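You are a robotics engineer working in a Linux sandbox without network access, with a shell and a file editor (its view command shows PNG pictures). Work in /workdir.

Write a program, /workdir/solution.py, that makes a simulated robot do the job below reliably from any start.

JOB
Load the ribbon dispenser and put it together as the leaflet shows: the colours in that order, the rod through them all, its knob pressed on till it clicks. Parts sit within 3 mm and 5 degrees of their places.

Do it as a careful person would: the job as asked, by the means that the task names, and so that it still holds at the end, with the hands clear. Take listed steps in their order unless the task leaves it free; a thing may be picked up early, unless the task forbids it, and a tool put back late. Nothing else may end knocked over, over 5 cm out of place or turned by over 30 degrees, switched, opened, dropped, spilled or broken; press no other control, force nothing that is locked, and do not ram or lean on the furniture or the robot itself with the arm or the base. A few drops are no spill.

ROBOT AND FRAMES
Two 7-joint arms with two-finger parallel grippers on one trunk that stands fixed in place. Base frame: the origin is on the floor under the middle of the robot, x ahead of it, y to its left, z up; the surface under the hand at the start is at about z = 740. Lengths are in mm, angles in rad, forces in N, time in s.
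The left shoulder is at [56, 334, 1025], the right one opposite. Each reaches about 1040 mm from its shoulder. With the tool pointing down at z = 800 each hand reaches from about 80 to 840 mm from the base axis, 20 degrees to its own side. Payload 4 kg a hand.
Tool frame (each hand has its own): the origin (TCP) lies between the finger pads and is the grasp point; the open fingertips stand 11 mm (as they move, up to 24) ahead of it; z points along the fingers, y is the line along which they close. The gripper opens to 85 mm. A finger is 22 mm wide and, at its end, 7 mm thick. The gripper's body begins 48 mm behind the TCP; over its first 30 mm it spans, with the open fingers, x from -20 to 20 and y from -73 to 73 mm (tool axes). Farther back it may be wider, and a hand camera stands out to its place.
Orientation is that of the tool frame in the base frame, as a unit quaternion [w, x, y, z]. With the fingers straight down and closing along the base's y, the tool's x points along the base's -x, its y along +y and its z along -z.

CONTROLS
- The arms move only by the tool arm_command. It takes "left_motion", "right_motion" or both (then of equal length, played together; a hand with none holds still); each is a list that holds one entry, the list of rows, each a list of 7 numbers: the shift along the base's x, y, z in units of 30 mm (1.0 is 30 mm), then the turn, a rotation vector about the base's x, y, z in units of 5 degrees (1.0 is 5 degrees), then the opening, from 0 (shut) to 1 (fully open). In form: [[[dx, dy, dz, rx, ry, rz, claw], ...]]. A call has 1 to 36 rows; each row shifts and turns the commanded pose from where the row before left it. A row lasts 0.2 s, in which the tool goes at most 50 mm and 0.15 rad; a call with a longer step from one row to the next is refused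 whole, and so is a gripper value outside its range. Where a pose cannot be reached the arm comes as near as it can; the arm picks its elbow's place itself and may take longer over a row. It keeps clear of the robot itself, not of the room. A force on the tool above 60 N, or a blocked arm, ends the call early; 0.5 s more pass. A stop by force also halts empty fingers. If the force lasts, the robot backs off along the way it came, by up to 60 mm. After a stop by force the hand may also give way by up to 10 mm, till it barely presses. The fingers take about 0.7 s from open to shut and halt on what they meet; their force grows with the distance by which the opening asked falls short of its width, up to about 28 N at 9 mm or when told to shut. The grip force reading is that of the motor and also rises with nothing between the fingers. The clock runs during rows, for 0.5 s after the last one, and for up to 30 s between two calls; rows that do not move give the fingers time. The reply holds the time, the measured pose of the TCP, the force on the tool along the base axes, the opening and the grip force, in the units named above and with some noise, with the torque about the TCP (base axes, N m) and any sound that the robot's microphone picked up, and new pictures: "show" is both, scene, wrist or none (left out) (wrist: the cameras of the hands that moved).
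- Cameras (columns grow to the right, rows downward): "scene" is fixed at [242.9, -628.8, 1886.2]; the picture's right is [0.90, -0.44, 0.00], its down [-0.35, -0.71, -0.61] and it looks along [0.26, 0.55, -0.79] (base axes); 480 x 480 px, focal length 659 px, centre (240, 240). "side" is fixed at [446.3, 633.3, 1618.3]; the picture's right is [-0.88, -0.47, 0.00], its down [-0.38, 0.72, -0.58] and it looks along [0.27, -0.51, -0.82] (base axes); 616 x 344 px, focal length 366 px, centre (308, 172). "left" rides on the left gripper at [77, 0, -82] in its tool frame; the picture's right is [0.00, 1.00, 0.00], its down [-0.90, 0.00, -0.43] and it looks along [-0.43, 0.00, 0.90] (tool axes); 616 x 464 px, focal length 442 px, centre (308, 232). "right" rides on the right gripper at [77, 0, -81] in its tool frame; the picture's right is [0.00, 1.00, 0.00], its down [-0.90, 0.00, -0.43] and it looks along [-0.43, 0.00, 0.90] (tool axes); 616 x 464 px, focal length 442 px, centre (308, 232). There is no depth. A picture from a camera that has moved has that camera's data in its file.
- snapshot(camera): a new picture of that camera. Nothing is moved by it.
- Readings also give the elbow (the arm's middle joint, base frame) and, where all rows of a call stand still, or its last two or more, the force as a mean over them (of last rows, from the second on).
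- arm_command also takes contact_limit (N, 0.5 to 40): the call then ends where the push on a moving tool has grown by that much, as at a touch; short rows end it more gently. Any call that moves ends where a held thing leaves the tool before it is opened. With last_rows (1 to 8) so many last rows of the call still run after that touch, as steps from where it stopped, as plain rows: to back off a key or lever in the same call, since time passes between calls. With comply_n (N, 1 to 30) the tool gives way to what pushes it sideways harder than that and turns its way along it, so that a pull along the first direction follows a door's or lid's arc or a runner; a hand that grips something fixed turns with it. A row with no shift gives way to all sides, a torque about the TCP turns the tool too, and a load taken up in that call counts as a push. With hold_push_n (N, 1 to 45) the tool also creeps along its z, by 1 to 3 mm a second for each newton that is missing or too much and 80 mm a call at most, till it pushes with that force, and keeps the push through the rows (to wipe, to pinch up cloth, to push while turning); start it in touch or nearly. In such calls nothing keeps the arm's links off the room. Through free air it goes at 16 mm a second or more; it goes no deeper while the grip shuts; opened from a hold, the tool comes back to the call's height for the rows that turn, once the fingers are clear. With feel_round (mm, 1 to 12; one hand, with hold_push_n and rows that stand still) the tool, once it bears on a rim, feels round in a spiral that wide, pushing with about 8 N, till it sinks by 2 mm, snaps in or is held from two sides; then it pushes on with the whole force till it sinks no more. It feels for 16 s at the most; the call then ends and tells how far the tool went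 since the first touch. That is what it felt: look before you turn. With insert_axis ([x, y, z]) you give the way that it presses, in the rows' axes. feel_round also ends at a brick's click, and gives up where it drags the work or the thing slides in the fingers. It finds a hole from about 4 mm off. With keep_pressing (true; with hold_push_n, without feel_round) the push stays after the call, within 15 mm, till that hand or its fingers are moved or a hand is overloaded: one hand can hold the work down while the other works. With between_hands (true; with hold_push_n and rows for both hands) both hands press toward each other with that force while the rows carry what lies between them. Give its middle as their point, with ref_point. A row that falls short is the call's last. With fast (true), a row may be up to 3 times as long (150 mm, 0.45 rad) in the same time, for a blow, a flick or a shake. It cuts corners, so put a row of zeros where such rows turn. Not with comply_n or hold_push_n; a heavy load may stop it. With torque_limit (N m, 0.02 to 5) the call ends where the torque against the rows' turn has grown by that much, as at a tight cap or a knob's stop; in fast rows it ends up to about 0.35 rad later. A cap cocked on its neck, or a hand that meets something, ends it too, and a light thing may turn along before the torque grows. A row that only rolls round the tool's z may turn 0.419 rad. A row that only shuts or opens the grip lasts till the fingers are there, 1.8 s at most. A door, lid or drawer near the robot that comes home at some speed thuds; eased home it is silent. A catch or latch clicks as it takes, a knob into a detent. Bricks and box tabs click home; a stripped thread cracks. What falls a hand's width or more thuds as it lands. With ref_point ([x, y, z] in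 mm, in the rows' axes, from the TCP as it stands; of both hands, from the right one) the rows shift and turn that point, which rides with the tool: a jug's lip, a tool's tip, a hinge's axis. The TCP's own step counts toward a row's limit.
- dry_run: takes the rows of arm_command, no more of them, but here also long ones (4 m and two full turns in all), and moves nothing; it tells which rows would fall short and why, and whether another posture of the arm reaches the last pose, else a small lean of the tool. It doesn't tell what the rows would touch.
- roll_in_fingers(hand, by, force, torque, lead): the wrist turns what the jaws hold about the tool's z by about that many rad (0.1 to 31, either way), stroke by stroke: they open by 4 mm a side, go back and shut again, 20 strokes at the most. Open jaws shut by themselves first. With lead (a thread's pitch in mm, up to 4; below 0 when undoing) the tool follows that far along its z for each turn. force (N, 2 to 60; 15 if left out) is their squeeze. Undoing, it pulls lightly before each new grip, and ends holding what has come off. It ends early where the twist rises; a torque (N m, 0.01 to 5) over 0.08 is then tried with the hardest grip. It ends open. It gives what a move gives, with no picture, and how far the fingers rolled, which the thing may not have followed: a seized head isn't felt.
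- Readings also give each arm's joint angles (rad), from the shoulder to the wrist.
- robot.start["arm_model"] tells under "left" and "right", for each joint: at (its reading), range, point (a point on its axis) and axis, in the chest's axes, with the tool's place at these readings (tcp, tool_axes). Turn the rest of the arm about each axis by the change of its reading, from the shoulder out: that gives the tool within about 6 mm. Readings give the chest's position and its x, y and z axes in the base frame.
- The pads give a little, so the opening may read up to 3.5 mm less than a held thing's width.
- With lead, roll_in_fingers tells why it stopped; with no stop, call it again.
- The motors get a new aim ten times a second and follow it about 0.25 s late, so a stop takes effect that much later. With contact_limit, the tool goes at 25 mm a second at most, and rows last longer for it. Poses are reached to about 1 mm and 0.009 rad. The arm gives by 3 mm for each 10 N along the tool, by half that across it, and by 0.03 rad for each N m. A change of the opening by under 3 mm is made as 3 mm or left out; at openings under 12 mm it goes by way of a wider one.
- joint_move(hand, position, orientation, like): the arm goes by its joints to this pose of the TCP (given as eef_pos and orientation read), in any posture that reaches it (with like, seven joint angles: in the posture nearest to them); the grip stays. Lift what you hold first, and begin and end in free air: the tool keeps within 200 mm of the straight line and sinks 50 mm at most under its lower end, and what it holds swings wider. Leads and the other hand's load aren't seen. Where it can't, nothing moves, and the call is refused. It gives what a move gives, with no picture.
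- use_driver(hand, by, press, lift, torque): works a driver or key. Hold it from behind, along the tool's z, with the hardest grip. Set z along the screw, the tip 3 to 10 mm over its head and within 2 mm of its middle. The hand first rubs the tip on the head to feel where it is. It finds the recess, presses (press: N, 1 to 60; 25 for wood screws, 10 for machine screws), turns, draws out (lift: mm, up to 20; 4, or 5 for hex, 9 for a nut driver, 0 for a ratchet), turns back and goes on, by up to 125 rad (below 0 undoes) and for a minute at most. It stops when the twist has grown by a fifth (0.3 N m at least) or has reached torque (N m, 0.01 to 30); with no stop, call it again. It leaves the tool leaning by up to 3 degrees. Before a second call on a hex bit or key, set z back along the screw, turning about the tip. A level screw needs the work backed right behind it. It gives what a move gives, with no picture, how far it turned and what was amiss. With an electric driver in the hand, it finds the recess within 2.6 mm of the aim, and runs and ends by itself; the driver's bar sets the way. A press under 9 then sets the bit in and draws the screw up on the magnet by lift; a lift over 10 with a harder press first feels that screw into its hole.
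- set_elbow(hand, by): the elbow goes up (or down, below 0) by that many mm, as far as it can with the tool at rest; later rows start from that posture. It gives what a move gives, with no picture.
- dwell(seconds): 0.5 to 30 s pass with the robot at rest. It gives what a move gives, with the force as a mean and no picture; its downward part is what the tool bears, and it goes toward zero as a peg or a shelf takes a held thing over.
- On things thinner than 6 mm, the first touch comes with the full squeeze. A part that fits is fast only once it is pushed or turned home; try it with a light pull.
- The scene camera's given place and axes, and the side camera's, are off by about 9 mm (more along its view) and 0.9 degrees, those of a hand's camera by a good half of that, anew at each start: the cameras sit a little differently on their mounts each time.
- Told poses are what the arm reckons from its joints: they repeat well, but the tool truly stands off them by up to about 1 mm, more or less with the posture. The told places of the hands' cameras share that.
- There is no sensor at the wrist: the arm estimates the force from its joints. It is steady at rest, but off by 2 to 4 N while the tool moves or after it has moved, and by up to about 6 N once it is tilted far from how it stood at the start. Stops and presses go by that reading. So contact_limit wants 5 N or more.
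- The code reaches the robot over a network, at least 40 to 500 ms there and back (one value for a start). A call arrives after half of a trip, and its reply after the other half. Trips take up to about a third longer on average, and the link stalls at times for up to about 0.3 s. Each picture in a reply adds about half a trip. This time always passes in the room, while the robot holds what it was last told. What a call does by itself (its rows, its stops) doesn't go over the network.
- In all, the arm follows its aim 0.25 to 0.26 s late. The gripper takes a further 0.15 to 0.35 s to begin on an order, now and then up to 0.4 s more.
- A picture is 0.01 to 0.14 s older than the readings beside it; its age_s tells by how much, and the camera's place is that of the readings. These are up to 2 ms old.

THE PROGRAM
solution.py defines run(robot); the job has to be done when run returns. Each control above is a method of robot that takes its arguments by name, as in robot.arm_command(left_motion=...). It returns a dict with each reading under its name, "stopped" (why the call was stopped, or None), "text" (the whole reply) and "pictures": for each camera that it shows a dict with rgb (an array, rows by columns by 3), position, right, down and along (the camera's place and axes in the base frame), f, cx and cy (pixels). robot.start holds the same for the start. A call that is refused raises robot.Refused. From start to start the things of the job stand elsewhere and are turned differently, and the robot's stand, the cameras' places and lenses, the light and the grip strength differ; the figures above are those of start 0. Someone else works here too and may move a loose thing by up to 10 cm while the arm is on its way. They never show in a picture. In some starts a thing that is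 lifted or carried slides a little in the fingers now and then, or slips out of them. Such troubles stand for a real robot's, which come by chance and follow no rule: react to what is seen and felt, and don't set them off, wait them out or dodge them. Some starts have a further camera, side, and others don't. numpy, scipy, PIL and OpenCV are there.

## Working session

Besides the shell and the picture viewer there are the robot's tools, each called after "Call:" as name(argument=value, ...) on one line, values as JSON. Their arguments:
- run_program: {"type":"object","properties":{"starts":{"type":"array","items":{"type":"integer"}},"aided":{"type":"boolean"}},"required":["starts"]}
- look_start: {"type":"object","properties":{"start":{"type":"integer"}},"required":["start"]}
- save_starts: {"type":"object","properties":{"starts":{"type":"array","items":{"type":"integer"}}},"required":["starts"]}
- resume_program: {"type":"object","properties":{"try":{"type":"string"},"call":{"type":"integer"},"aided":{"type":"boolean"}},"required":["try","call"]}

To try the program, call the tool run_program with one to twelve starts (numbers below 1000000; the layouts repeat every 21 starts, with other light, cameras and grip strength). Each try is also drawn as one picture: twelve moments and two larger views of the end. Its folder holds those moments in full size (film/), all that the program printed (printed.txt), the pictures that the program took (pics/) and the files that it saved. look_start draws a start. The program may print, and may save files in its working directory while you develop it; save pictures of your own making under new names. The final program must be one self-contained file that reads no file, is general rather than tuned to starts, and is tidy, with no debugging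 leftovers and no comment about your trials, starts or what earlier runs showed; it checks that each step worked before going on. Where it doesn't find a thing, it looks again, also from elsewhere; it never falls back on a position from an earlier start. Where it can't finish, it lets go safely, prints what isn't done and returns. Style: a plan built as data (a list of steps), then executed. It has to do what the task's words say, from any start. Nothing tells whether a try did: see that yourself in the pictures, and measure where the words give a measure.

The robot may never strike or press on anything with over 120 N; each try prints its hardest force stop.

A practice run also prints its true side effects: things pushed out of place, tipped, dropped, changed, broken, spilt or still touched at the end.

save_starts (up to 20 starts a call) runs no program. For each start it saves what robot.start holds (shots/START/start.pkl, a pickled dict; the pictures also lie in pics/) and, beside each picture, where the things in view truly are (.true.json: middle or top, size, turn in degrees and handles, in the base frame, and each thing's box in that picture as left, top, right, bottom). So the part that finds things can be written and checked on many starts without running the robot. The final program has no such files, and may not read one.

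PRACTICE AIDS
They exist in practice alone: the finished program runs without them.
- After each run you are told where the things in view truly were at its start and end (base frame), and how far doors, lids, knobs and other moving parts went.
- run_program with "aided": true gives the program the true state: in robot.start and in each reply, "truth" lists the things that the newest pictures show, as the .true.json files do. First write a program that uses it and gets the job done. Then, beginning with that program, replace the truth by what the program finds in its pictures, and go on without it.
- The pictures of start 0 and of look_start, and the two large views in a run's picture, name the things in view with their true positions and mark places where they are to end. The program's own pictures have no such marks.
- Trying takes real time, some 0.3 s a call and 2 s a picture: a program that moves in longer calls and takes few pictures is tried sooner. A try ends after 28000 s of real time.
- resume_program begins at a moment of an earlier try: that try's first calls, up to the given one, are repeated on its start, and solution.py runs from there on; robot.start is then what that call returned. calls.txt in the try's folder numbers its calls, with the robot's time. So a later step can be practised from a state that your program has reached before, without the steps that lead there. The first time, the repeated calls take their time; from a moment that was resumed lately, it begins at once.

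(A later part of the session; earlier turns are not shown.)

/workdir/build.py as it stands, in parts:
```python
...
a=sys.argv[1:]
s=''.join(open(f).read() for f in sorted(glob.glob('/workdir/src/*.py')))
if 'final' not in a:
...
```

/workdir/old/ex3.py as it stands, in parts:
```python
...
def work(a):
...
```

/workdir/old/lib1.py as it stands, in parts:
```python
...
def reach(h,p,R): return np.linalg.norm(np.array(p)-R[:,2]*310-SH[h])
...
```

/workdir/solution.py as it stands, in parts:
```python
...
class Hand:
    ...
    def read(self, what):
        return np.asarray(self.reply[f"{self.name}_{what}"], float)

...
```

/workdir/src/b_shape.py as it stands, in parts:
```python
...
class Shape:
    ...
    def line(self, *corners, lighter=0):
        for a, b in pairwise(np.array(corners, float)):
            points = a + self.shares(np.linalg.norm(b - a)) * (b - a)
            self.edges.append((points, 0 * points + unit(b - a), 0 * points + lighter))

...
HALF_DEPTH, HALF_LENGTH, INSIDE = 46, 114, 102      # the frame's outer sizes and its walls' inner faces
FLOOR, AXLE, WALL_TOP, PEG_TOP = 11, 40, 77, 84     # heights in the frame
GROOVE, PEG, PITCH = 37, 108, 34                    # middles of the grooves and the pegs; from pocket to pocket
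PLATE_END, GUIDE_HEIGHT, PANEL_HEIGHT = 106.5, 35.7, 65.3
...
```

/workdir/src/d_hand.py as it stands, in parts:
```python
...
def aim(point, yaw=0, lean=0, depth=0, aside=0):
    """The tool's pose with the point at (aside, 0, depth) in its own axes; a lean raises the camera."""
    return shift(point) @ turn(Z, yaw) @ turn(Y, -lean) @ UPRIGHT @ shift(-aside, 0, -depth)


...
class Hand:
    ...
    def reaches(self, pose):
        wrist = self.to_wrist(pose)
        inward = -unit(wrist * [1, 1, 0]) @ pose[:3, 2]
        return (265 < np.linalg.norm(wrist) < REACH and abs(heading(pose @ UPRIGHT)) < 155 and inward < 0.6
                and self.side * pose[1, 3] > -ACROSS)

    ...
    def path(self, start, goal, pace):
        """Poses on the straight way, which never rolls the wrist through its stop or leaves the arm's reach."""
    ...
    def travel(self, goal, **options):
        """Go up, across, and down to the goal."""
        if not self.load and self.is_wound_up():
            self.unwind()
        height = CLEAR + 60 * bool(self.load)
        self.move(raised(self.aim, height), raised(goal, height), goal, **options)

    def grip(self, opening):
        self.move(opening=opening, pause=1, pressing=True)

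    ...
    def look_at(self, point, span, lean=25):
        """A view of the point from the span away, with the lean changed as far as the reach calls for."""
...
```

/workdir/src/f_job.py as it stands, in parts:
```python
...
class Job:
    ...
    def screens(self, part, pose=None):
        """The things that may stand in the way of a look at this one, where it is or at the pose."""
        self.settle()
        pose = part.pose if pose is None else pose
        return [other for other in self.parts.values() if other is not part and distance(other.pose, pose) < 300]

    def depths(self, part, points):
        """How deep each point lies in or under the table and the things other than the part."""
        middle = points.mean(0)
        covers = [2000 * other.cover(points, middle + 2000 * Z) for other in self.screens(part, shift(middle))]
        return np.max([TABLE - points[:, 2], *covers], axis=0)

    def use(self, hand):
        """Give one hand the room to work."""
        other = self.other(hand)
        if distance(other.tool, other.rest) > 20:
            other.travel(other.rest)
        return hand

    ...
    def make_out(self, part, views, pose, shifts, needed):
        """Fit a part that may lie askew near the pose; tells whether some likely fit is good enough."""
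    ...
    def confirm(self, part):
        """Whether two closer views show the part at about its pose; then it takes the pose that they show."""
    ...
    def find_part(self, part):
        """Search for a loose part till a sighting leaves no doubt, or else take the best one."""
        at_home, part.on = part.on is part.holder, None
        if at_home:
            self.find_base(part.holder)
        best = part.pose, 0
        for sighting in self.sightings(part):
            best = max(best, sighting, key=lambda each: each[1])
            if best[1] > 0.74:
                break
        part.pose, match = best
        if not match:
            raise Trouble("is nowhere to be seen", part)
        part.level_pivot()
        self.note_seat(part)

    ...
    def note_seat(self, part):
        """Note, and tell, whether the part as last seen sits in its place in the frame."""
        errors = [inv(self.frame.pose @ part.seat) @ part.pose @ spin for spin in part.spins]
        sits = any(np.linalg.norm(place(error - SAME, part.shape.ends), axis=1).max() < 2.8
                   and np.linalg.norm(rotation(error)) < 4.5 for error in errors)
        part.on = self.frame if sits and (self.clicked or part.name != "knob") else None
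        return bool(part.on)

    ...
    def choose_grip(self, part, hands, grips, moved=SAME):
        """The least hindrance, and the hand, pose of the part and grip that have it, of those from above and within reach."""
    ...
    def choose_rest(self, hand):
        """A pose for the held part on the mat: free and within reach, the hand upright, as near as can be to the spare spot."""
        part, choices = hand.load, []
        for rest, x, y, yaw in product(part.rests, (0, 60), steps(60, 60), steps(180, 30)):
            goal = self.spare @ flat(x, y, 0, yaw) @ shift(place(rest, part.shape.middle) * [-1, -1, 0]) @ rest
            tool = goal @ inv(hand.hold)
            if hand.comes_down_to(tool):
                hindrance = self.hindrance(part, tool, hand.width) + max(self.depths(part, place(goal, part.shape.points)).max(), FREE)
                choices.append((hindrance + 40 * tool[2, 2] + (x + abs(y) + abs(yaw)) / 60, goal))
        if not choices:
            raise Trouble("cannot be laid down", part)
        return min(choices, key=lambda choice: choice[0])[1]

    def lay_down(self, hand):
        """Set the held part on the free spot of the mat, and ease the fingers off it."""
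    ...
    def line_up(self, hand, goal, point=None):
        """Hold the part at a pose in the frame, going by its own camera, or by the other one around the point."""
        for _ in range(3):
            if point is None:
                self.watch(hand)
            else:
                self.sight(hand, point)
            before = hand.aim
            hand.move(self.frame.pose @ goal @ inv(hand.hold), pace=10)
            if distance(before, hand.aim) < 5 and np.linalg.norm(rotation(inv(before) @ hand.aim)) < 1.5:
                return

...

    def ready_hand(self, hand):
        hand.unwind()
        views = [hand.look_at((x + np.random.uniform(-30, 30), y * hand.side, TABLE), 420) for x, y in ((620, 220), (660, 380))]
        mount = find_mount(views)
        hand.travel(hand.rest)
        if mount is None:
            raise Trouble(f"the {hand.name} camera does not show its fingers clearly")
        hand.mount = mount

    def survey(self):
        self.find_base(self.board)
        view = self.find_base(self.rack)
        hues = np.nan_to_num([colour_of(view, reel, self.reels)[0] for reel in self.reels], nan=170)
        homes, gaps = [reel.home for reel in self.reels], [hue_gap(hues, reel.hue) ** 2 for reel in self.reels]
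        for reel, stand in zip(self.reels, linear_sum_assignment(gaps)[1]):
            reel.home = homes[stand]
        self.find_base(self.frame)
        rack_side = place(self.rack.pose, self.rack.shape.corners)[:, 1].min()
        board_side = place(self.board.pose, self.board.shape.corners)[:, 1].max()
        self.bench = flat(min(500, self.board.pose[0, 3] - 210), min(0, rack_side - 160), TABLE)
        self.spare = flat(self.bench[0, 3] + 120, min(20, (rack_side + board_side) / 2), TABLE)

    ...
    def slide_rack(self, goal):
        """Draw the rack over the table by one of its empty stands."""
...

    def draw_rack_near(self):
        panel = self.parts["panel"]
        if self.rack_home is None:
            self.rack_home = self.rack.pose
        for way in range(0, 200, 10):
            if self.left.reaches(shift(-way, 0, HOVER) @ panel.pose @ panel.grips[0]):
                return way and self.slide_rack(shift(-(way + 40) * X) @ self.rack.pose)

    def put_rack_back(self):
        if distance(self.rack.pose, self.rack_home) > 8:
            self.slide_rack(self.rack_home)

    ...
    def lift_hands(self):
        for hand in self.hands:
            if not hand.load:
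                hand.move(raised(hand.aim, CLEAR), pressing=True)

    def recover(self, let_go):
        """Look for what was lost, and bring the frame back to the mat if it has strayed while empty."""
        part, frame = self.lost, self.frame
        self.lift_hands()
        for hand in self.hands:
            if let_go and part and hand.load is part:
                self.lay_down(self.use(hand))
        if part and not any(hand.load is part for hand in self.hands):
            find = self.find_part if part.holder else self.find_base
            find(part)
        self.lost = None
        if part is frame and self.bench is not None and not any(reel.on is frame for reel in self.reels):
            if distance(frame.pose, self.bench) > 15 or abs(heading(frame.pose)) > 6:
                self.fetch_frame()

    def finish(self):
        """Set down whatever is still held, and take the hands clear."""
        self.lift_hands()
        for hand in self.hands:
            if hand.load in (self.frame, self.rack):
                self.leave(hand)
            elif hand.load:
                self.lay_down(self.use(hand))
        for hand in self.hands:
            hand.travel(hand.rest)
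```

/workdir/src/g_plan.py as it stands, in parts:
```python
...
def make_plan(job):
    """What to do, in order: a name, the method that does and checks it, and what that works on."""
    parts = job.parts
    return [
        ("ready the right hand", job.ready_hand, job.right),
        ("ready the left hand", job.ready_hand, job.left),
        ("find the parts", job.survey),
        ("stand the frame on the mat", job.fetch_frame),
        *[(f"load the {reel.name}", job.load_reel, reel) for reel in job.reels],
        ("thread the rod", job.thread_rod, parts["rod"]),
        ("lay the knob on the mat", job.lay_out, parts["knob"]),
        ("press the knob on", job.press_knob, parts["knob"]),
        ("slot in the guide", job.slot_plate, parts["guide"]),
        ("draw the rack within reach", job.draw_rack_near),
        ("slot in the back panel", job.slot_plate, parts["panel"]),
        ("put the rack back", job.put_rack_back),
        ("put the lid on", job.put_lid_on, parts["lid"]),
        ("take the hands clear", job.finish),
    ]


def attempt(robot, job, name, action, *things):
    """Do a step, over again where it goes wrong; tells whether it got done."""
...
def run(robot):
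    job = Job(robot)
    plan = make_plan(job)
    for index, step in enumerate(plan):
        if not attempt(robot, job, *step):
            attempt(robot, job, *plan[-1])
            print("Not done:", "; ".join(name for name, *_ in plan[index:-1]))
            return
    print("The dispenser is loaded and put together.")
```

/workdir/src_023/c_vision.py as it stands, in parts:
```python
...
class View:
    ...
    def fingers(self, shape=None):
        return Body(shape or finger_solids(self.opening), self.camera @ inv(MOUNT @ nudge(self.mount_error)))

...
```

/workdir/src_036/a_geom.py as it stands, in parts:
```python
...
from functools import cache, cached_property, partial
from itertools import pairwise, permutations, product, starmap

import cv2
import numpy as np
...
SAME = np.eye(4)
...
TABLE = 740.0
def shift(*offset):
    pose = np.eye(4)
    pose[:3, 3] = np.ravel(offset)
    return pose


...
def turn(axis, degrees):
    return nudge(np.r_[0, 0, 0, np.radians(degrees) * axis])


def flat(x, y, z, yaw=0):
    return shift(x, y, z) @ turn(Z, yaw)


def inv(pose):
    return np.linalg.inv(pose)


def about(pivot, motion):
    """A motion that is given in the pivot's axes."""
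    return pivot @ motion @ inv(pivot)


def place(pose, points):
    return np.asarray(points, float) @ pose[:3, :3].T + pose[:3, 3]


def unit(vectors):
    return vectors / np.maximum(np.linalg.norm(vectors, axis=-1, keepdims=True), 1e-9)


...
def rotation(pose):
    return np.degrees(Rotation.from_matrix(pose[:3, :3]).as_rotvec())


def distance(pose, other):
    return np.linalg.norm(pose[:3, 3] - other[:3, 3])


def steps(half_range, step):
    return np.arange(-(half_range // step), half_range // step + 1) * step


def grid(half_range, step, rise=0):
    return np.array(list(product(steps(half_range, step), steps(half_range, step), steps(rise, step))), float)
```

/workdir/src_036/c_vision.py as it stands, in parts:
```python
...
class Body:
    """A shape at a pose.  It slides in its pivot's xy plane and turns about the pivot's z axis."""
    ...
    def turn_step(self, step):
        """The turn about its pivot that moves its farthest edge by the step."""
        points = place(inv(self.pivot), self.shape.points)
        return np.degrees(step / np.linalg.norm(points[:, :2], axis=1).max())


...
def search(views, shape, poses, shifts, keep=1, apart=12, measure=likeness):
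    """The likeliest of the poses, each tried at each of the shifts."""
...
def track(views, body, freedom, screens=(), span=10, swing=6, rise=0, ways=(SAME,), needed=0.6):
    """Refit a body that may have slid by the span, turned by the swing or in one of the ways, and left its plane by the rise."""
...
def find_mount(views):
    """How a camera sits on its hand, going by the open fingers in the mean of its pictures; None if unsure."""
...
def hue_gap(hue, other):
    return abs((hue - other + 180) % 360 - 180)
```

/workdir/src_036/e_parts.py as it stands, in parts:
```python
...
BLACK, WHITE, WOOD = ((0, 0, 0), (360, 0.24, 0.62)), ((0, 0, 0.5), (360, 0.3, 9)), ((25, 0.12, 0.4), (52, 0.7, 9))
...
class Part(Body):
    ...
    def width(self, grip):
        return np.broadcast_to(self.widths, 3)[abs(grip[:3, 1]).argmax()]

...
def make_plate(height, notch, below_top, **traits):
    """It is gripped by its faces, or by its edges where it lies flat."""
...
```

View /workdir/v/a.png

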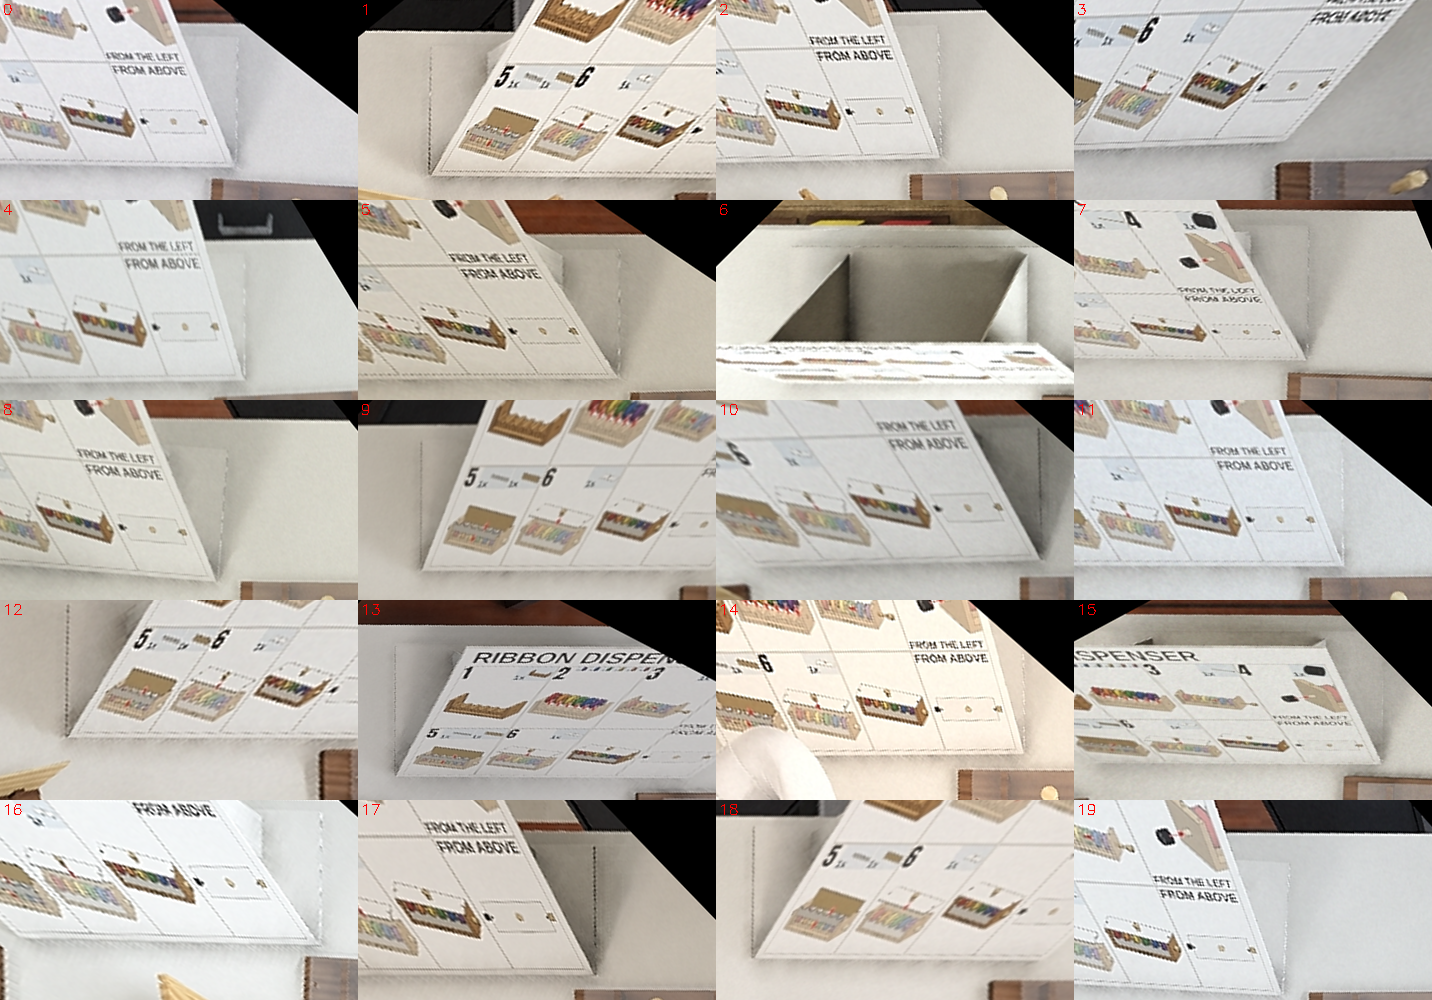

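```bash
cd /workdir && cp -r src src_042 && python - <<'E'
import ast,re,collections
s=open('solution.py').read(); t=ast.parse(s)
words=collections.Counter(re.findall(r'[A-Za-z_]\w*',s))
names=set()
for n in ast.walk(t):
    if isinstance(n,(ast.FunctionDef,ast.ClassDef)): names.add(n.name)
    elif isinstance(n,ast.Name) and isinstance(n.ctx,ast.Store): names.add(n.id)
    elif isinstance(n,ast.alias): names.add((n.asname or n.name).split('.')[0])
    elif isinstance(n,ast.Attribute) and isinstance(n.ctx,ast.Store): names.add(n.attr)
print('once:',[n for n in names if words[n]<2])
# unused args / locals
for f in ast.walk(t):
    if isinstance(f,ast.FunctionDef):
        loads={n.id for n in ast.walk(f) if isinstance(n,ast.Name) and isinstance(n.ctx,ast.Load)}
        stores={n.id for n in ast.walk(f) if isinstance(n,ast.Name) and isinstance(n.ctx,ast.Store)}|{a.arg for a in f.args.args}
        u=stores-loads-{'_','self'}
        if u: print(f.name,u)
for i,l in enumerate(s.split('\n'),1):
    if len(l)>120: print(i,len(l),l.strip()[:150])
E
```

```text
once: ['run']
114 124 self.line(centre + side * across - along, centre + side * across + along, lighter=-inward * side * unit(across))
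136 130 self.tubes.append((origin + (a + shares * (b - a)) * axis, axis, from_radius + shares * growth, growth / (b - a)))
536 121 self.at = ticks[2:-2] + np.where(peak, (after - before) / np.maximum(4 * here - 2 * before - 2 * after, 1e-6), 0)
573 122 """Fit a body from each guess, with some doubt for each mm from the first.  It takes the best pose, if good enough."""
586 129 """Refit a body that may have slid by the span, turned by the swing or in one of the ways, and left its plane by the rise."""
589 128 poses = [about(pivot, turn(Z, angle)) @ body.pose @ way for angle, way in product(steps(swing, body.turn_step(step)), ways)]
591 123 guesses = search(views, body.shape, poses, shifts, min(len(ways) + 1, 8), 4 * step, partial(likeness, screens=screens))
813 125 HUES = {"red": 4, "orange": 33, "yellow": 50, "green": 112, "blue": 220, "purple": 280}  # the leaflet's order, from the left
854 127 return np.all([(least <= x) & (x <= most) for x, least, most in zip((hue, saturation, value), *self.tint)], axis=0)
855 128 return (saturation > 0.3) & (hue_gap(hue, self.hue) <= np.min([hue_gap(hue, other) for other in HUES.values()], axis=0))
903 124 rests=[shift(0, 0, 11), turn(X, 90), shift(0, 0, 20) @ turn(X, -90)], grips=[aim((0, 10, 0), 90, -16, 19, -8)],
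906 135 make_plate(GUIDE_HEIGHT, 8, 14, name="guide", tint=WHITE, holder=board, home=shift(-5, 0, 8.3), seat=shift(-GROOVE, 0, FLOOR)),
907 121 make_plate(PANEL_HEIGHT, 0, 16, name="panel", holder=rack, home=shift(99.3, 0, 8), seat=shift(GROOVE, 0, FLOOR)),
920 127 STATIONS = [np.array((x, y)) for x in (680, 450, 860) for y in (-480, -240, 50, 330, 560)]   # between them they show the table
999 122 """Whether a trial fit puts the part where its colour shows, it has room, and something bears it on both sides."""
1009 121 trials = [Body(part.shape, guess) for guess in [pose, *search(views, part.shape, poses, shifts, 14, 5, measure)]]
1037 133 poses = known + [flat(*(spot + tile[:2]), TABLE + 4, yaw) @ rest for tile, yaw, rest in product(TILES, yaws, part.rests)]
1040 129 if self.make_out(part, [view], pose, np.vstack([grid(36, 4), grid(36, 4) + nearer]), 0.5) and self.confirm(part):
1106 130 if not (track(views, part, freedom, self.screens(part), span=4, swing=2, ways=ways, needed=0.5) and self.note_seat(part)):
1119 126 failures = sum(distance(tool, pose) < 8 and np.linalg.norm(rotation(inv(tool) @ pose)) < 12 for pose in self.failures)
1123 126 """The least hindrance, and the hand, pose of the part and grip that have it, of those from above and within reach."""
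1131 128 best = min(best, (self.hindrance(part, tool, part.width(grip)), hand, pose, grip), key=lambda choice: choice[0])
1173 126 return hand.reaches(pose @ press) and max(self.hindrance(part, pose @ press, 0), *self.depths(part, core)) <= FREE
1201 129 proper, spare = self.choose_grip(part, hands, part.grips)[0], self.choose_grip(part, self.hands, part.spare_grips)[0]
1219 128 """A pose for the held part on the mat: free and within reach, the hand upright, as near as can be to the spare spot."""
1225 135 hindrance = self.hindrance(part, tool, hand.width) + max(self.depths(part, place(goal, part.shape.points)).max(), FREE)
1323 128 views = [hand.look_at((x + np.random.uniform(-30, 30), y * hand.side, TABLE), 420) for x, y in ((620, 220), (660, 380))]
1430 132 rows = {f"{hand.name}_motion": [[[*move / count / 30, 0, 0, 0, 0]] * count + [[0] * 7] * 2] for hand, move in moves.items()}
```

View /workdir/start0/pics/000_scene.png

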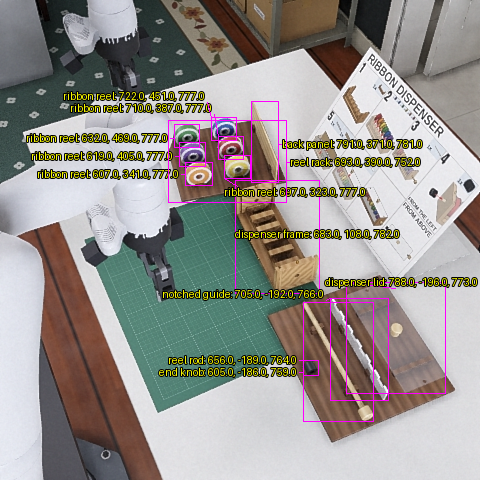

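```bash
cd /workdir && cat ed.py && cat > /tmp/tidy.py <<'E'
import sys; sys.path.insert(0,'/workdir')
def sub(f,a,b):
    p='/workdir/src/'+f; s=open(p).read(); assert s.count(a)==1,(f,a,s.count(a)); open(p,'w').write(s.replace(a,b))
B,C,D,E_,F,G='b_shape.py','c_vision.py','d_hand.py','e_parts.py','f_job.py','g_plan.py'
sub(B,'''            self.line(centre + side * across - along, centre + side * across + along, lighter=-inward * side * unit(across))
''','''            middle = centre + side * across
            self.line(middle - along, middle + along, lighter=-inward * side * unit(across))
''')
sub(B,'''                self.tubes.append((origin + (a + shares * (b - a)) * axis, axis, from_radius + shares * growth, growth / (b - a)))
''','''                centres = origin + (a + shares * (b - a)) * axis
                self.tubes.append((centres, axis, from_radius + shares * growth, growth / (b - a)))
''')
sub(C,'''        self.at = ticks[2:-2] + np.where(peak, (after - before) / np.maximum(4 * here - 2 * before - 2 * after, 1e-6), 0)
''','''        sharpness = np.maximum(4 * here - 2 * before - 2 * after, 1e-6)
        self.at = ticks[2:-2] + np.where(peak, (after - before) / sharpness, 0)
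''')
sub(C,'''    """Fit a body from each guess, with some doubt for each mm from the first.  It takes the best pose, if good enough."""
''','''    """Fit a body from each guess, doubting it more the farther it is from the first; keep the best, if good enough."""
''')
sub(C,'''    """Refit a body that may have slid by the span, turned by the swing or in one of the ways, and left its plane by the rise."""
''','''    """Refit a body that may have moved; tells whether it was found.

    It may have slid by the span, left its plane by the rise, and turned by the swing or in one of the ways.
    """
''')
sub(C,'''    poses = [about(pivot, turn(Z, angle)) @ body.pose @ way for angle, way in product(steps(swing, body.turn_step(step)), ways)]
''','''    angles = steps(swing, body.turn_step(step))
    poses = [about(pivot, turn(Z, angle)) @ body.pose @ way for angle, way in product(angles, ways)]
''')
sub(C,'''    guesses = search(views, body.shape, poses, shifts, min(len(ways) + 1, 8), 4 * step, partial(likeness, screens=screens))
''','''    measure = partial(likeness, screens=screens)
    guesses = search(views, body.shape, poses, shifts, min(len(ways) + 1, 8), 4 * step, measure)
''')
sub(E_,'''HUES = {"red": 4, "orange": 33, "yellow": 50, "green": 112, "blue": 220, "purple": 280}  # the leaflet's order, from the left
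''','''# The ribbons in the leaflet's order, from the left.
HUES = {"red": 4, "orange": 33, "yellow": 50, "green": 112, "blue": 220, "purple": 280}
''')
sub(E_,'''            return np.all([(least <= x) & (x <= most) for x, least, most in zip((hue, saturation, value), *self.tint)], axis=0)
        return (saturation > 0.3) & (hue_gap(hue, self.hue) <= np.min([hue_gap(hue, other) for other in HUES.values()], axis=0))
''','''            bounds = zip((hue, saturation, value), *self.tint)
            return np.all([(least <= x) & (x <= most) for x, least, most in bounds], axis=0)
        nearest = np.min([hue_gap(hue, other) for other in HUES.values()], axis=0)
        return (saturation > 0.3) & (hue_gap(hue, self.hue) <= nearest)
''')
sub(E_,'''             rests=[shift(0, 0, 11), turn(X, 90), shift(0, 0, 20) @ turn(X, -90)], grips=[aim((0, 10, 0), 90, -16, 19, -8)],
''','''             rests=[shift(0, 0, 11), turn(X, 90), shift(0, 0, 20) @ turn(X, -90)],
             grips=[aim((0, 10, 0), 90, -16, 19, -8)],
''')
sub(E_,'''        make_plate(GUIDE_HEIGHT, 8, 14, name="guide", tint=WHITE, holder=board, home=shift(-5, 0, 8.3), seat=shift(-GROOVE, 0, FLOOR)),
        make_plate(PANEL_HEIGHT, 0, 16, name="panel", holder=rack, home=shift(99.3, 0, 8), seat=shift(GROOVE, 0, FLOOR)),
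''','''        make_plate(GUIDE_HEIGHT, 8, 14, name="guide", tint=WHITE, holder=board, home=shift(-5, 0, 8.3),
                   seat=shift(-GROOVE, 0, FLOOR)),
        make_plate(PANEL_HEIGHT, 0, 16, name="panel", holder=rack, home=shift(99.3, 0, 8),
                   seat=shift(GROOVE, 0, FLOOR)),
''')
sub(F,'''STATIONS = [np.array((x, y)) for x in (680, 450, 860) for y in (-480, -240, 50, 330, 560)]   # between them they show the table
TILES, WITHIN_TILE = grid(140, 140), grid(70, 4)                                        # between them they cover a view
FREE = 2            # a hindrance of this depth may be no more than the error of a fit
OVER_FAR_HOLE = (0, HALF_LENGTH, AXLE + 22)
OVER_REELS = 56     # fingertips at a groove stay this high, clear of the reels
''','''# Views of these spots show the whole table between them.
STATIONS = [np.array((x, y)) for x in (680, 450, 860) for y in (-480, -240, 50, 330, 560)]
TILES, WITHIN_TILE = grid(140, 140), grid(70, 4)    # the places that are tried in one view
FREE = 2                                            # a hindrance this deep may be no more than a fit's error
OVER_FAR_HOLE = (0, HALF_LENGTH, AXLE + 22)         # where a hand backs the frame against the rod
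OVER_REELS = 56                                     # fingertips at a groove stay this high, clear of the reels
''')
sub(F,'''        """Whether a trial fit puts the part where its colour shows, it has room, and something bears it on both sides."""
''','''        """Whether a trial fit puts the part where its colour shows, it has room, and it is borne on both sides."""
''')
sub(F,'''        trials = [Body(part.shape, guess) for guess in [pose, *search(views, part.shape, poses, shifts, 14, 5, measure)]]
''','''        guesses = [pose, *search(views, part.shape, poses, shifts, 14, 5, measure)]
        trials = [Body(part.shape, guess) for guess in guesses]
''')
sub(F,'''            poses = known + [flat(*(spot + tile[:2]), TABLE + 4, yaw) @ rest for tile, yaw, rest in product(TILES, yaws, part.rests)]
''','''            poses = known + [flat(*(spot + tile[:2]), TABLE + 4, yaw) @ rest
                             for tile, yaw, rest in product(TILES, yaws, part.rests)]
''')
sub(F,'''                if self.make_out(part, [view], pose, np.vstack([grid(36, 4), grid(36, 4) + nearer]), 0.5) and self.confirm(part):
''','''                shifts = np.vstack([grid(36, 4), grid(36, 4) + nearer])
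                if self.make_out(part, [view], pose, shifts, 0.5) and self.confirm(part):
''')
sub(F,'''        if not (track(views, part, freedom, self.screens(part), span=4, swing=2, ways=ways, needed=0.5) and self.note_seat(part)):
''','''        found = track(views, part, freedom, self.screens(part), span=4, swing=2, ways=ways, needed=0.5)
        if not (found and self.note_seat(part)):
''')
sub(F,'''        failures = sum(distance(tool, pose) < 8 and np.linalg.norm(rotation(inv(tool) @ pose)) < 12 for pose in self.failures)
''','''        failures = sum(distance(tool, pose) < 8 and angle_between(tool, pose) < 12 for pose in self.failures)
''')
sub(F,'''np.linalg.norm(rotation(inv(before) @ hand.aim)) < 1.5''','''angle_between(before, hand.aim) < 1.5''')
sub(F,'''np.linalg.norm(rotation(error)) < 4.5''','''angle_between(SAME, error) < 4.5''')
sub('a_geom.py','''def steps(half_range, step):''','''def angle_between(pose, other):
    return np.linalg.norm(rotation(inv(pose) @ other))


def steps(half_range, step):''')
sub(F,'''        """The least hindrance, and the hand, pose of the part and grip that have it, of those from above and within reach."""
''','''        """The least hindered grip from above and within reach, as its hindrance, hand, pose of the part and grip."""
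''')
sub(F,'''                best = min(best, (self.hindrance(part, tool, part.width(grip)), hand, pose, grip), key=lambda choice: choice[0])
''','''                choice = self.hindrance(part, tool, part.width(grip)), hand, pose, grip
                best = min(best, choice, key=itemgetter(0))
''')
sub(F,'''best = max(best, sighting, key=lambda each: each[1])''','''best = max(best, sighting, key=itemgetter(1))''')
sub(F,'''min(choices, key=lambda choice: choice[0])[1]''','''min(choices, key=itemgetter(0))[1]''')
sub('a_geom.py','''product, starmap
''','''product, starmap
from operator import itemgetter
''')
sub(F,'''            return hand.reaches(pose @ press) and max(self.hindrance(part, pose @ press, 0), *self.depths(part, core)) <= FREE
''','''            tool = pose @ press
            return hand.reaches(tool) and max(self.hindrance(part, tool, 0), *self.depths(part, core)) <= FREE
''')
sub(F,'''            proper, spare = self.choose_grip(part, hands, part.grips)[0], self.choose_grip(part, self.hands, part.spare_grips)[0]
''','''            proper = self.choose_grip(part, hands, part.grips)[0]
            spare = self.choose_grip(part, self.hands, part.spare_grips)[0]
''')
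sub(F,'''        """A pose for the held part on the mat: free and within reach, the hand upright, as near as can be to the spare spot."""
''','''        """A pose for the held part on the mat: free and within reach, the hand upright, near to the spare spot."""
''')
sub(F,'''                hindrance = self.hindrance(part, tool, hand.width) + max(self.depths(part, place(goal, part.shape.points)).max(), FREE)
''','''                overlap = self.depths(part, place(goal, part.shape.points)).max()
                hindrance = self.hindrance(part, tool, hand.width) + max(overlap, FREE)
''')
sub(F,'''        views = [hand.look_at((x + np.random.uniform(-30, 30), y * hand.side, TABLE), 420) for x, y in ((620, 220), (660, 380))]
        mount = find_mount(views)
''','''        spots = [(x + np.random.uniform(-30, 30), y * hand.side, TABLE) for x, y in ((620, 220), (660, 380))]
        mount = find_mount([hand.look_at(spot, 420) for spot in spots])
''')
sub(F,'''    def ready_hand(self, hand):
''','''    def ready_hand(self, hand):
        """Unwind the arm and learn how its camera sits; each try has another background behind the fingers."""
''')
sub(F,'''    def survey(self):
''','''    def survey(self):
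        """Find the holders and the frame, tell the reels by their colours, and choose where to work."""
''')
sub(F,'''        rows = {f"{hand.name}_motion": [[[*move / count / 30, 0, 0, 0, 0]] * count + [[0] * 7] * 2] for hand, move in moves.items()}
''','''        rows = {f"{hand.name}_motion": [[[*move / count / 30, 0, 0, 0, 0]] * count + [[0] * 7] * 2]
                for hand, move in moves.items()}
''')
sub(F,'''    def draw_rack_near(self):
        panel = self.parts["panel"]
''','''    def draw_rack_near(self):
        """The panel comes out of its clips only straight upward, so an upright hand has to reach it."""
        panel = self.parts["panel"]
''')
sub(F,'''                return way and self.slide_rack(shift(-(way + 40) * X) @ self.rack.pose)
''','''                if way:
                    self.slide_rack(shift(-(way + 40) * X) @ self.rack.pose)
                return
''')
sub(F,'''        if distance(self.rack.pose, self.rack_home) > 8:''','''        if self.rack_home is not None and distance(self.rack.pose, self.rack_home) > 8:''')
sub(F,'''    def finish(self):
        """Set down whatever is still held, and take the hands clear."""
        self.lift_hands()
''','''    def empty_hands(self):
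        """Set down whatever is still held."""
        self.lost = None
        self.lift_hands()
''')
sub(F,'''                self.lay_down(self.use(hand))
        for hand in self.hands:
            hand.travel(hand.rest)
''','''                self.lay_down(self.use(hand))

    def clear_hands(self):
        self.lost = None
        self.lift_hands()
        for hand in self.hands:
            hand.travel(hand.rest)
''')
sub(G,'''        ("take the hands clear", job.finish),
    ]
''','''        ("take the hands clear", job.clear_hands),
    ]


def make_retreat(job):
    """What to do instead of the rest of the plan, where a step cannot be done."""
    return [
        ("set down what is held", job.empty_hands),
        ("put the rack back", job.put_rack_back),
        ("take the hands clear", job.clear_hands),
    ]
''')
sub(G,'''            attempt(robot, job, *plan[-1])
            print("Not done:", "; ".join(name for name, *_ in plan[index:-1]))
''','''            done = [name for name, action in make_retreat(job) if attempt(robot, job, name, action)]
            print("Not done:", "; ".join(name for name, *_ in plan[index:] if name not in done))
''')
E
python /tmp/tidy.py && python build.py final && awk 'length($0)>120 {print FNR": "$0}' solution.py; python -c "import solution"; tail -5 solution.py | cat -A | tail -3
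```

```text
def sub(path,pairs):
    s=open(path).read()
    for a,b in pairs:
        assert s.count(a)==1,(path,a,s.count(a))
        s=s.replace(a,b)
    open(path,'w').write(s)
def between(path,a,b,new):
    s=open(path).read(); i=s.index(a); j=s.index(b,i); open(path,'w').write(s[:i]+new+s[j:])
1636 lines
            print("Not done:", "; ".join(name for name, *_ in plan[index:] if name not in done))$
            return$
    print("The dispenser is loaded and put together.")$
```

Call:
run_program(starts=[30,31,32,33,34,35])

```text
start 30: the program ran to its end; ended at 587 s after 269 calls; force stops 0; side effects: none; picture: runs/043_start30/film.png
truly, at the start (base frame, mm): dispenser frame middle [642.0, -38.0, 782.0], turned -114.0 degrees; ribbon reel middle [696.0, 295.0, 777.0], turned 179.0 degrees; ribbon reel middle [603.0, 232.0, 777.0], turned 179.0 degrees; ribbon reel middle [695.0, 230.0, 777.0], turned 179.0 degrees; ribbon reel middle [605.0, 362.0, 777.0], turned 179.0 degrees; ribbon reel middle [697.0, 360.0, 777.0], turned 179.0 degrees; ribbon reel middle [604.0, 297.0, 777.0], turned 179.0 degrees; back panel middle [779.0, 294.0, 781.0], turned -91.0 degrees; notched guide middle [705.0, -325.0, 766.0], turned -90.0 degrees; reel rod middle [656.0, -325.0, 764.0], turned 0.0 degrees; dispenser lid middle [788.0, -325.0, 773.0], turned -90.0 degrees; end knob middle [605.0, -325.0, 759.0], turned 180.0 degrees; rod board middle [710.0, -325.0, 752.0], turned -90.0 degrees; reel rack middle [679.0, 296.0, 752.0], turned -91.0 degrees
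truly, at the end (base frame, mm): dispenser frame middle [501.0, 0.0, 782.0], turned -89.0 degrees; ribbon reel middle [499.0, 85.0, 781.0], turned -179.0 degrees; ribbon reel middle [500.0, 50.0, 781.0], turned 1.0 degrees; ribbon reel middle [500.0, 17.0, 781.0], turned -179.0 degrees; ribbon reel middle [501.0, -17.0, 781.0], turned -179.0 degrees; ribbon reel middle [501.0, -50.0, 781.0], turned 1.0 degrees; ribbon reel middle [502.0, -84.0, 781.0], turned 1.0 degrees; back panel middle [537.0, 0.0, 785.0], turned -89.0 degrees; notched guide middle [464.0, -1.0, 770.0], turned -89.0 degrees; reel rod middle [501.0, -3.0, 780.0], turned 1.0 degrees; dispenser lid middle [500.0, 0.0, 831.0], turned -89.0 degrees; end knob middle [500.0, 125.0, 780.0], turned -179.0 degrees; reel rack middle [679.0, 297.0, 752.0], turned -91.0 degrees; rod board middle [710.0, -325.0, 752.0], turned -90.0 degrees
load the purple reel: the frame is not where it was
The dispenser is loaded and put together.

start 31: the program ran to its end; ended at 402 s after 134 calls; force stops 0; side effects: none; picture: runs/043_start31/film.png
truly, at the start (base frame, mm): dispenser frame middle [651.0, 13.0, 782.0], turned -101.0 degrees; ribbon reel middle [718.0, 319.0, 777.0], turned -175.0 degrees; ribbon reel middle [632.0, 246.0, 777.0], turned -175.0 degrees; ribbon reel middle [724.0, 254.0, 777.0], turned -175.0 degrees; ribbon reel middle [621.0, 376.0, 777.0], turned -175.0 degrees; ribbon reel middle [713.0, 384.0, 777.0], turned -175.0 degrees; ribbon reel middle [627.0, 311.0, 777.0], turned -175.0 degrees; back panel middle [801.0, 326.0, 781.0], turned -85.0 degrees; notched guide middle [705.0, -325.0, 766.0], turned -90.0 degrees; reel rod middle [656.0, -325.0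, 764.0], turned 0.0 degrees; dispenser lid middle [788.0, -325.0, 773.0], turned -90.0 degrees; end knob middle [605.0, -325.0, 759.0], turned 180.0 degrees
truly, at the end (base frame, mm): dispenser frame middle [502.0, -1.0, 782.0], turned -90.0 degrees; ribbon reel middle [620.0, 5.0, 769.0], turned 180.0 degrees; ribbon reel middle [631.0, 246.0, 777.0], turned -175.0 degrees; ribbon reel middle [723.0, 254.0, 777.0], turned -175.0 degrees; ribbon reel middle [620.0, 376.0, 777.0], turned -175.0 degrees; ribbon reel middle [711.0, 384.0, 777.0], turned -175.0 degrees; ribbon reel middle [625.0, 311.0, 777.0], turned -175.0 degrees; back panel middle [800.0, 326.0, 781.0], turned -85.0 degrees; notched guide middle [705.0, -325.0, 766.0], turned -90.0 degrees; reel rod middle [656.0, -325.0, 764.0], turned 0.0 degrees; dispenser lid middle [788.0, -325.0, 773.0], turned -90.0 degrees; end knob middle [605.0, -325.0, 759.0], turned 180.0 degrees; reel rack middle [700.0, 317.0, 752.0], turned -85.0 degrees; rod board middle [710.0, -325.0, 752.0], turned -90.0 degrees
load the red reel: the frame is not where it was
load the red reel: the frame is not where it was
load the red reel: the frame is not where it was
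load the red reel: the frame is not where it was
load the red reel: the frame is not where it was
load the red reel: the frame is not where it was
load the red reel: the frame is not where it was
load the red reel: the frame is not where it was
load the red reel: the frame is not where it was
load the red reel: the frame is not where it was
Not done: load the red reel; load the orange reel; load the yellow reel; load the green reel; load the blue reel; load the purple reel; thread the rod; lay the knob on the mat; press the knob on; slot in the guide; draw the rack within reach; slot in the back panel; put the lid on

start 32: the program ran to its end; ended at 557 s after 268 calls; force stops 0; side effects: none; picture: runs/043_start32/film.png
truly, at the start (base frame, mm): dispenser frame middle [695.0, 71.0, 782.0], turned -113.0 degrees; ribbon reel middle [753.0, 368.0, 777.0], turned -172.0 degrees; ribbon reel middle [671.0, 291.0, 777.0], turned -172.0 degrees; ribbon reel middle [762.0, 304.0, 777.0], turned -172.0 degrees; ribbon reel middle [653.0, 420.0, 777.0], turned -172.0 degrees; ribbon reel middle [744.0, 433.0, 777.0], turned -172.0 degrees; ribbon reel middle [662.0, 356.0, 777.0], turned -172.0 degrees; back panel middle [835.0, 379.0, 781.0], turned -82.0 degrees; notched guide middle [758.0, -249.0, 766.0], turned -90.0 degrees; reel rod middle [708.0, -249.0, 764.0], turned 0.0 degrees; dispenser lid middle [841.0, -249.0, 773.0], turned -90.0 degrees; end knob middle [657.0, -249.0, 759.0], turned 180.0 degrees
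truly, at the end (base frame, mm): dispenser frame middle [501.0, 1.0, 782.0], turned -90.0 degrees; ribbon reel middle [502.0, 85.0, 781.0], turned -180.0 degrees; ribbon reel middle [501.0, 51.0, 781.0], turned 0.0 degrees; ribbon reel middle [502.0, 17.0, 781.0], turned -180.0 degrees; ribbon reel middle [502.0, -16.0, 781.0], turned 180.0 degrees; ribbon reel middle [501.0, -50.0, 781.0], turned -180.0 degrees; ribbon reel middle [502.0, -84.0, 781.0], turned -180.0 degrees; back panel middle [538.0, 1.0, 785.0], turned -90.0 degrees; notched guide middle [464.0, 0.0, 770.0], turned -90.0 degrees; reel rod middle [501.0, -3.0, 780.0], turned 0.0 degrees; dispenser lid middle [501.0, 1.0, 831.0], turned -90.0 degrees; end knob middle [501.0, 126.0, 780.0], turned 180.0 degrees; reel rack middle [737.0, 365.0, 752.0], turned -82.0 degrees; rod board middle [763.0, -249.0, 752.0], turned -90.0 degrees
The dispenser is loaded and put together.

start 33: the program ran to its end; ended at 612 s after 278 calls; force stops 0; side effects: none; picture: runs/043_start33/film.png
truly, at the start (base frame, mm): dispenser frame middle [697.0, 2.0, 782.0], turned -74.0 degrees; ribbon reel middle [739.0, 312.0, 777.0], turned -169.0 degrees; ribbon reel middle [662.0, 230.0, 777.0], turned -169.0 degrees; ribbon reel middle [752.0, 248.0, 777.0], turned -169.0 degrees; ribbon reel middle [636.0, 357.0, 777.0], turned -169.0 degrees; ribbon reel middle [726.0, 375.0, 777.0], turned -169.0 degrees; ribbon reel middle [649.0, 294.0, 777.0], turned -169.0 degrees; back panel middle [820.0, 328.0, 781.0], turned -79.0 degrees; notched guide middle [755.0, -325.0, 766.0], turned -90.0 degrees; reel rod middle [706.0, -325.0, 764.0], turned 0.0 degrees; dispenser lid middle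 [838.0, -325.0, 773.0], turned -90.0 degrees; end knob middle [655.0, -325.0, 759.0], turned 180.0 degrees; rod board middle [760.0, -325.0, 752.0], turned -90.0 degrees
truly, at the end (base frame, mm): dispenser frame middle [502.0, -3.0, 782.0], turned -90.0 degrees; ribbon reel middle [501.0, 83.0, 781.0], turned 178.0 degrees; ribbon reel middle [501.0, 49.0, 781.0], turned 180.0 degrees; ribbon reel middle [502.0, 15.0, 781.0], turned 0.0 degrees; ribbon reel middle [502.0, -19.0, 781.0], turned 0.0 degrees; ribbon reel middle [502.0, -54.0, 781.0], turned 180.0 degrees; ribbon reel middle [502.0, -88.0, 781.0], turned 180.0 degrees; back panel middle [538.0, -3.0, 785.0], turned -90.0 degrees; notched guide middle [465.0, -4.0, 770.0], turned -90.0 degrees; reel rod middle [501.0, -6.0, 780.0], turned 0.0 degrees; dispenser lid middle [502.0, -3.0, 831.0], turned -90.0 degrees; end knob middle [501.0, 122.0, 780.0], turned 180.0 degrees; reel rack middle [723.0, 308.0, 752.0], turned -79.0 degrees; rod board middle [760.0, -325.0, 752.0], turned -90.0 degrees
The dispenser is loaded and put together.

start 34: the program ran to its end; ended at 594 s after 260 calls; force stops 0; side effects: none; picture: runs/043_start34/film.png
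truly, at the start (base frame, mm): dispenser frame middle [628.0, 31.0, 782.0], turned -91.0 degrees; ribbon reel middle [656.0, 330.0, 777.0], turned 178.0 degrees; ribbon reel middle [562.0, 269.0, 777.0], turned 178.0 degrees; ribbon reel middle [654.0, 265.0, 777.0], turned 178.0 degrees; ribbon reel middle [566.0, 398.0, 777.0], turned 178.0 degrees; ribbon reel middle [658.0, 395.0, 777.0], turned 178.0 degrees; ribbon reel middle [564.0, 334.0, 777.0], turned 178.0 degrees; back panel middle [739.0, 327.0, 781.0], turned -92.0 degrees; notched guide middle [655.0, -263.0, 766.0], turned -90.0 degrees; reel rod middle [606.0, -264.0, 764.0], turned 0.0 degrees; dispenser lid middle [738.0, -263.0, 773.0], turned -90.0 degrees; end knob middle [555.0, -264.0, 759.0], turned -180.0 degrees; reel rack middle [639.0, 331.0, 752.0], turned -92.0 degrees; rod board middle [660.0, -263.0, 752.0], turned -90.0 degrees
truly, at the end (base frame, mm): dispenser frame middle [450.0, 1.0, 782.0], turned -91.0 degrees; ribbon reel middle [451.0, 86.0, 781.0], turned -1.0 degrees; ribbon reel middle [450.0, 52.0, 781.0], turned -1.0 degrees; ribbon reel middle [451.0, 18.0, 781.0], turned 179.0 degrees; ribbon reel middle [451.0, -16.0, 781.0], turned -1.0 degrees; ribbon reel middle [450.0, -49.0, 781.0], turned 179.0 degrees; ribbon reel middle [450.0, -83.0, 781.0], turned 179.0 degrees; back panel middle [487.0, 2.0, 785.0], turned -91.0 degrees; notched guide middle [413.0, 2.0, 770.0], turned -91.0 degrees; reel rod middle [450.0, -2.0, 780.0], turned -1.0 degrees; dispenser lid middle [450.0, 1.0, 831.0], turned -91.0 degrees; end knob middle [452.0, 126.0, 780.0], turned 179.0 degrees; reel rack middle [640.0, 331.0, 752.0], turned -92.0 degrees; rod board middle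 [659.0, -263.0, 752.0], turned -90.0 degrees
slot in the guide: the guide slipped out of the fingers
The dispenser is loaded and put together.

start 35: the program ran to its end; ended at 670 s after 304 calls; force stops 0; side effects: none; picture: runs/043_start35/film.png
truly, at the start (base frame, mm): dispenser frame middle [674.0, 80.0, 782.0], turned -121.0 degrees; ribbon reel middle [721.0, 426.0, 777.0], turned 177.0 degrees; ribbon reel middle [626.0, 366.0, 777.0], turned 177.0 degrees; ribbon reel middle [718.0, 361.0, 777.0], turned 177.0 degrees; ribbon reel middle [633.0, 496.0, 777.0], turned 177.0 degrees; ribbon reel middle [725.0, 491.0, 777.0], turned 177.0 degrees; ribbon reel middle [630.0, 431.0, 777.0], turned 177.0 degrees; back panel middle [804.0, 422.0, 781.0], turned -93.0 degrees; notched guide middle [705.0, -225.0, 766.0], turned -90.0 degrees; reel rod middle [656.0, -225.0, 764.0], turned 0.0 degrees; dispenser lid middle [788.0, -225.0, 773.0], turned -90.0 degrees; end knob middle [605.0, -225.0, 759.0], turned 180.0 degrees; rod board middle [710.0, -225.0, 752.0], turned -90.0 degrees; reel rack middle [704.0, 427.0, 752.0], turned -93.0 degrees
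truly, at the end (base frame, mm): dispenser frame middle [499.0, 0.0, 782.0], turned -90.0 degrees; ribbon reel middle [499.0, 85.0, 781.0], turned -1.0 degrees; ribbon reel middle [499.0, 50.0, 781.0], turned 180.0 degrees; ribbon reel middle [500.0, 17.0, 781.0], turned 179.0 degrees; ribbon reel middle [499.0, -18.0, 781.0], turned 0.0 degrees; ribbon reel middle [499.0, -51.0, 781.0], turned 180.0 degrees; ribbon reel middle [498.0, -85.0, 781.0], turned -1.0 degrees; back panel middle [535.0, 0.0, 785.0], turned -90.0 degrees; notched guide middle [462.0, 1.0, 770.0], turned -90.0 degrees; reel rod middle [498.0, -4.0, 780.0], turned 0.0 degrees; dispenser lid middle [499.0, 1.0, 831.0], turned -91.0 degrees; end knob middle [499.0, 125.0, 780.0], turned 179.0 degrees; reel rack middle [705.0, 425.0, 752.0], turned -93.0 degrees; rod board middle [709.0, -225.0, 752.0], turned -90.0 degrees
slot in the guide: the guide slipped out of the fingers
The dispenser is loaded and put together.
```

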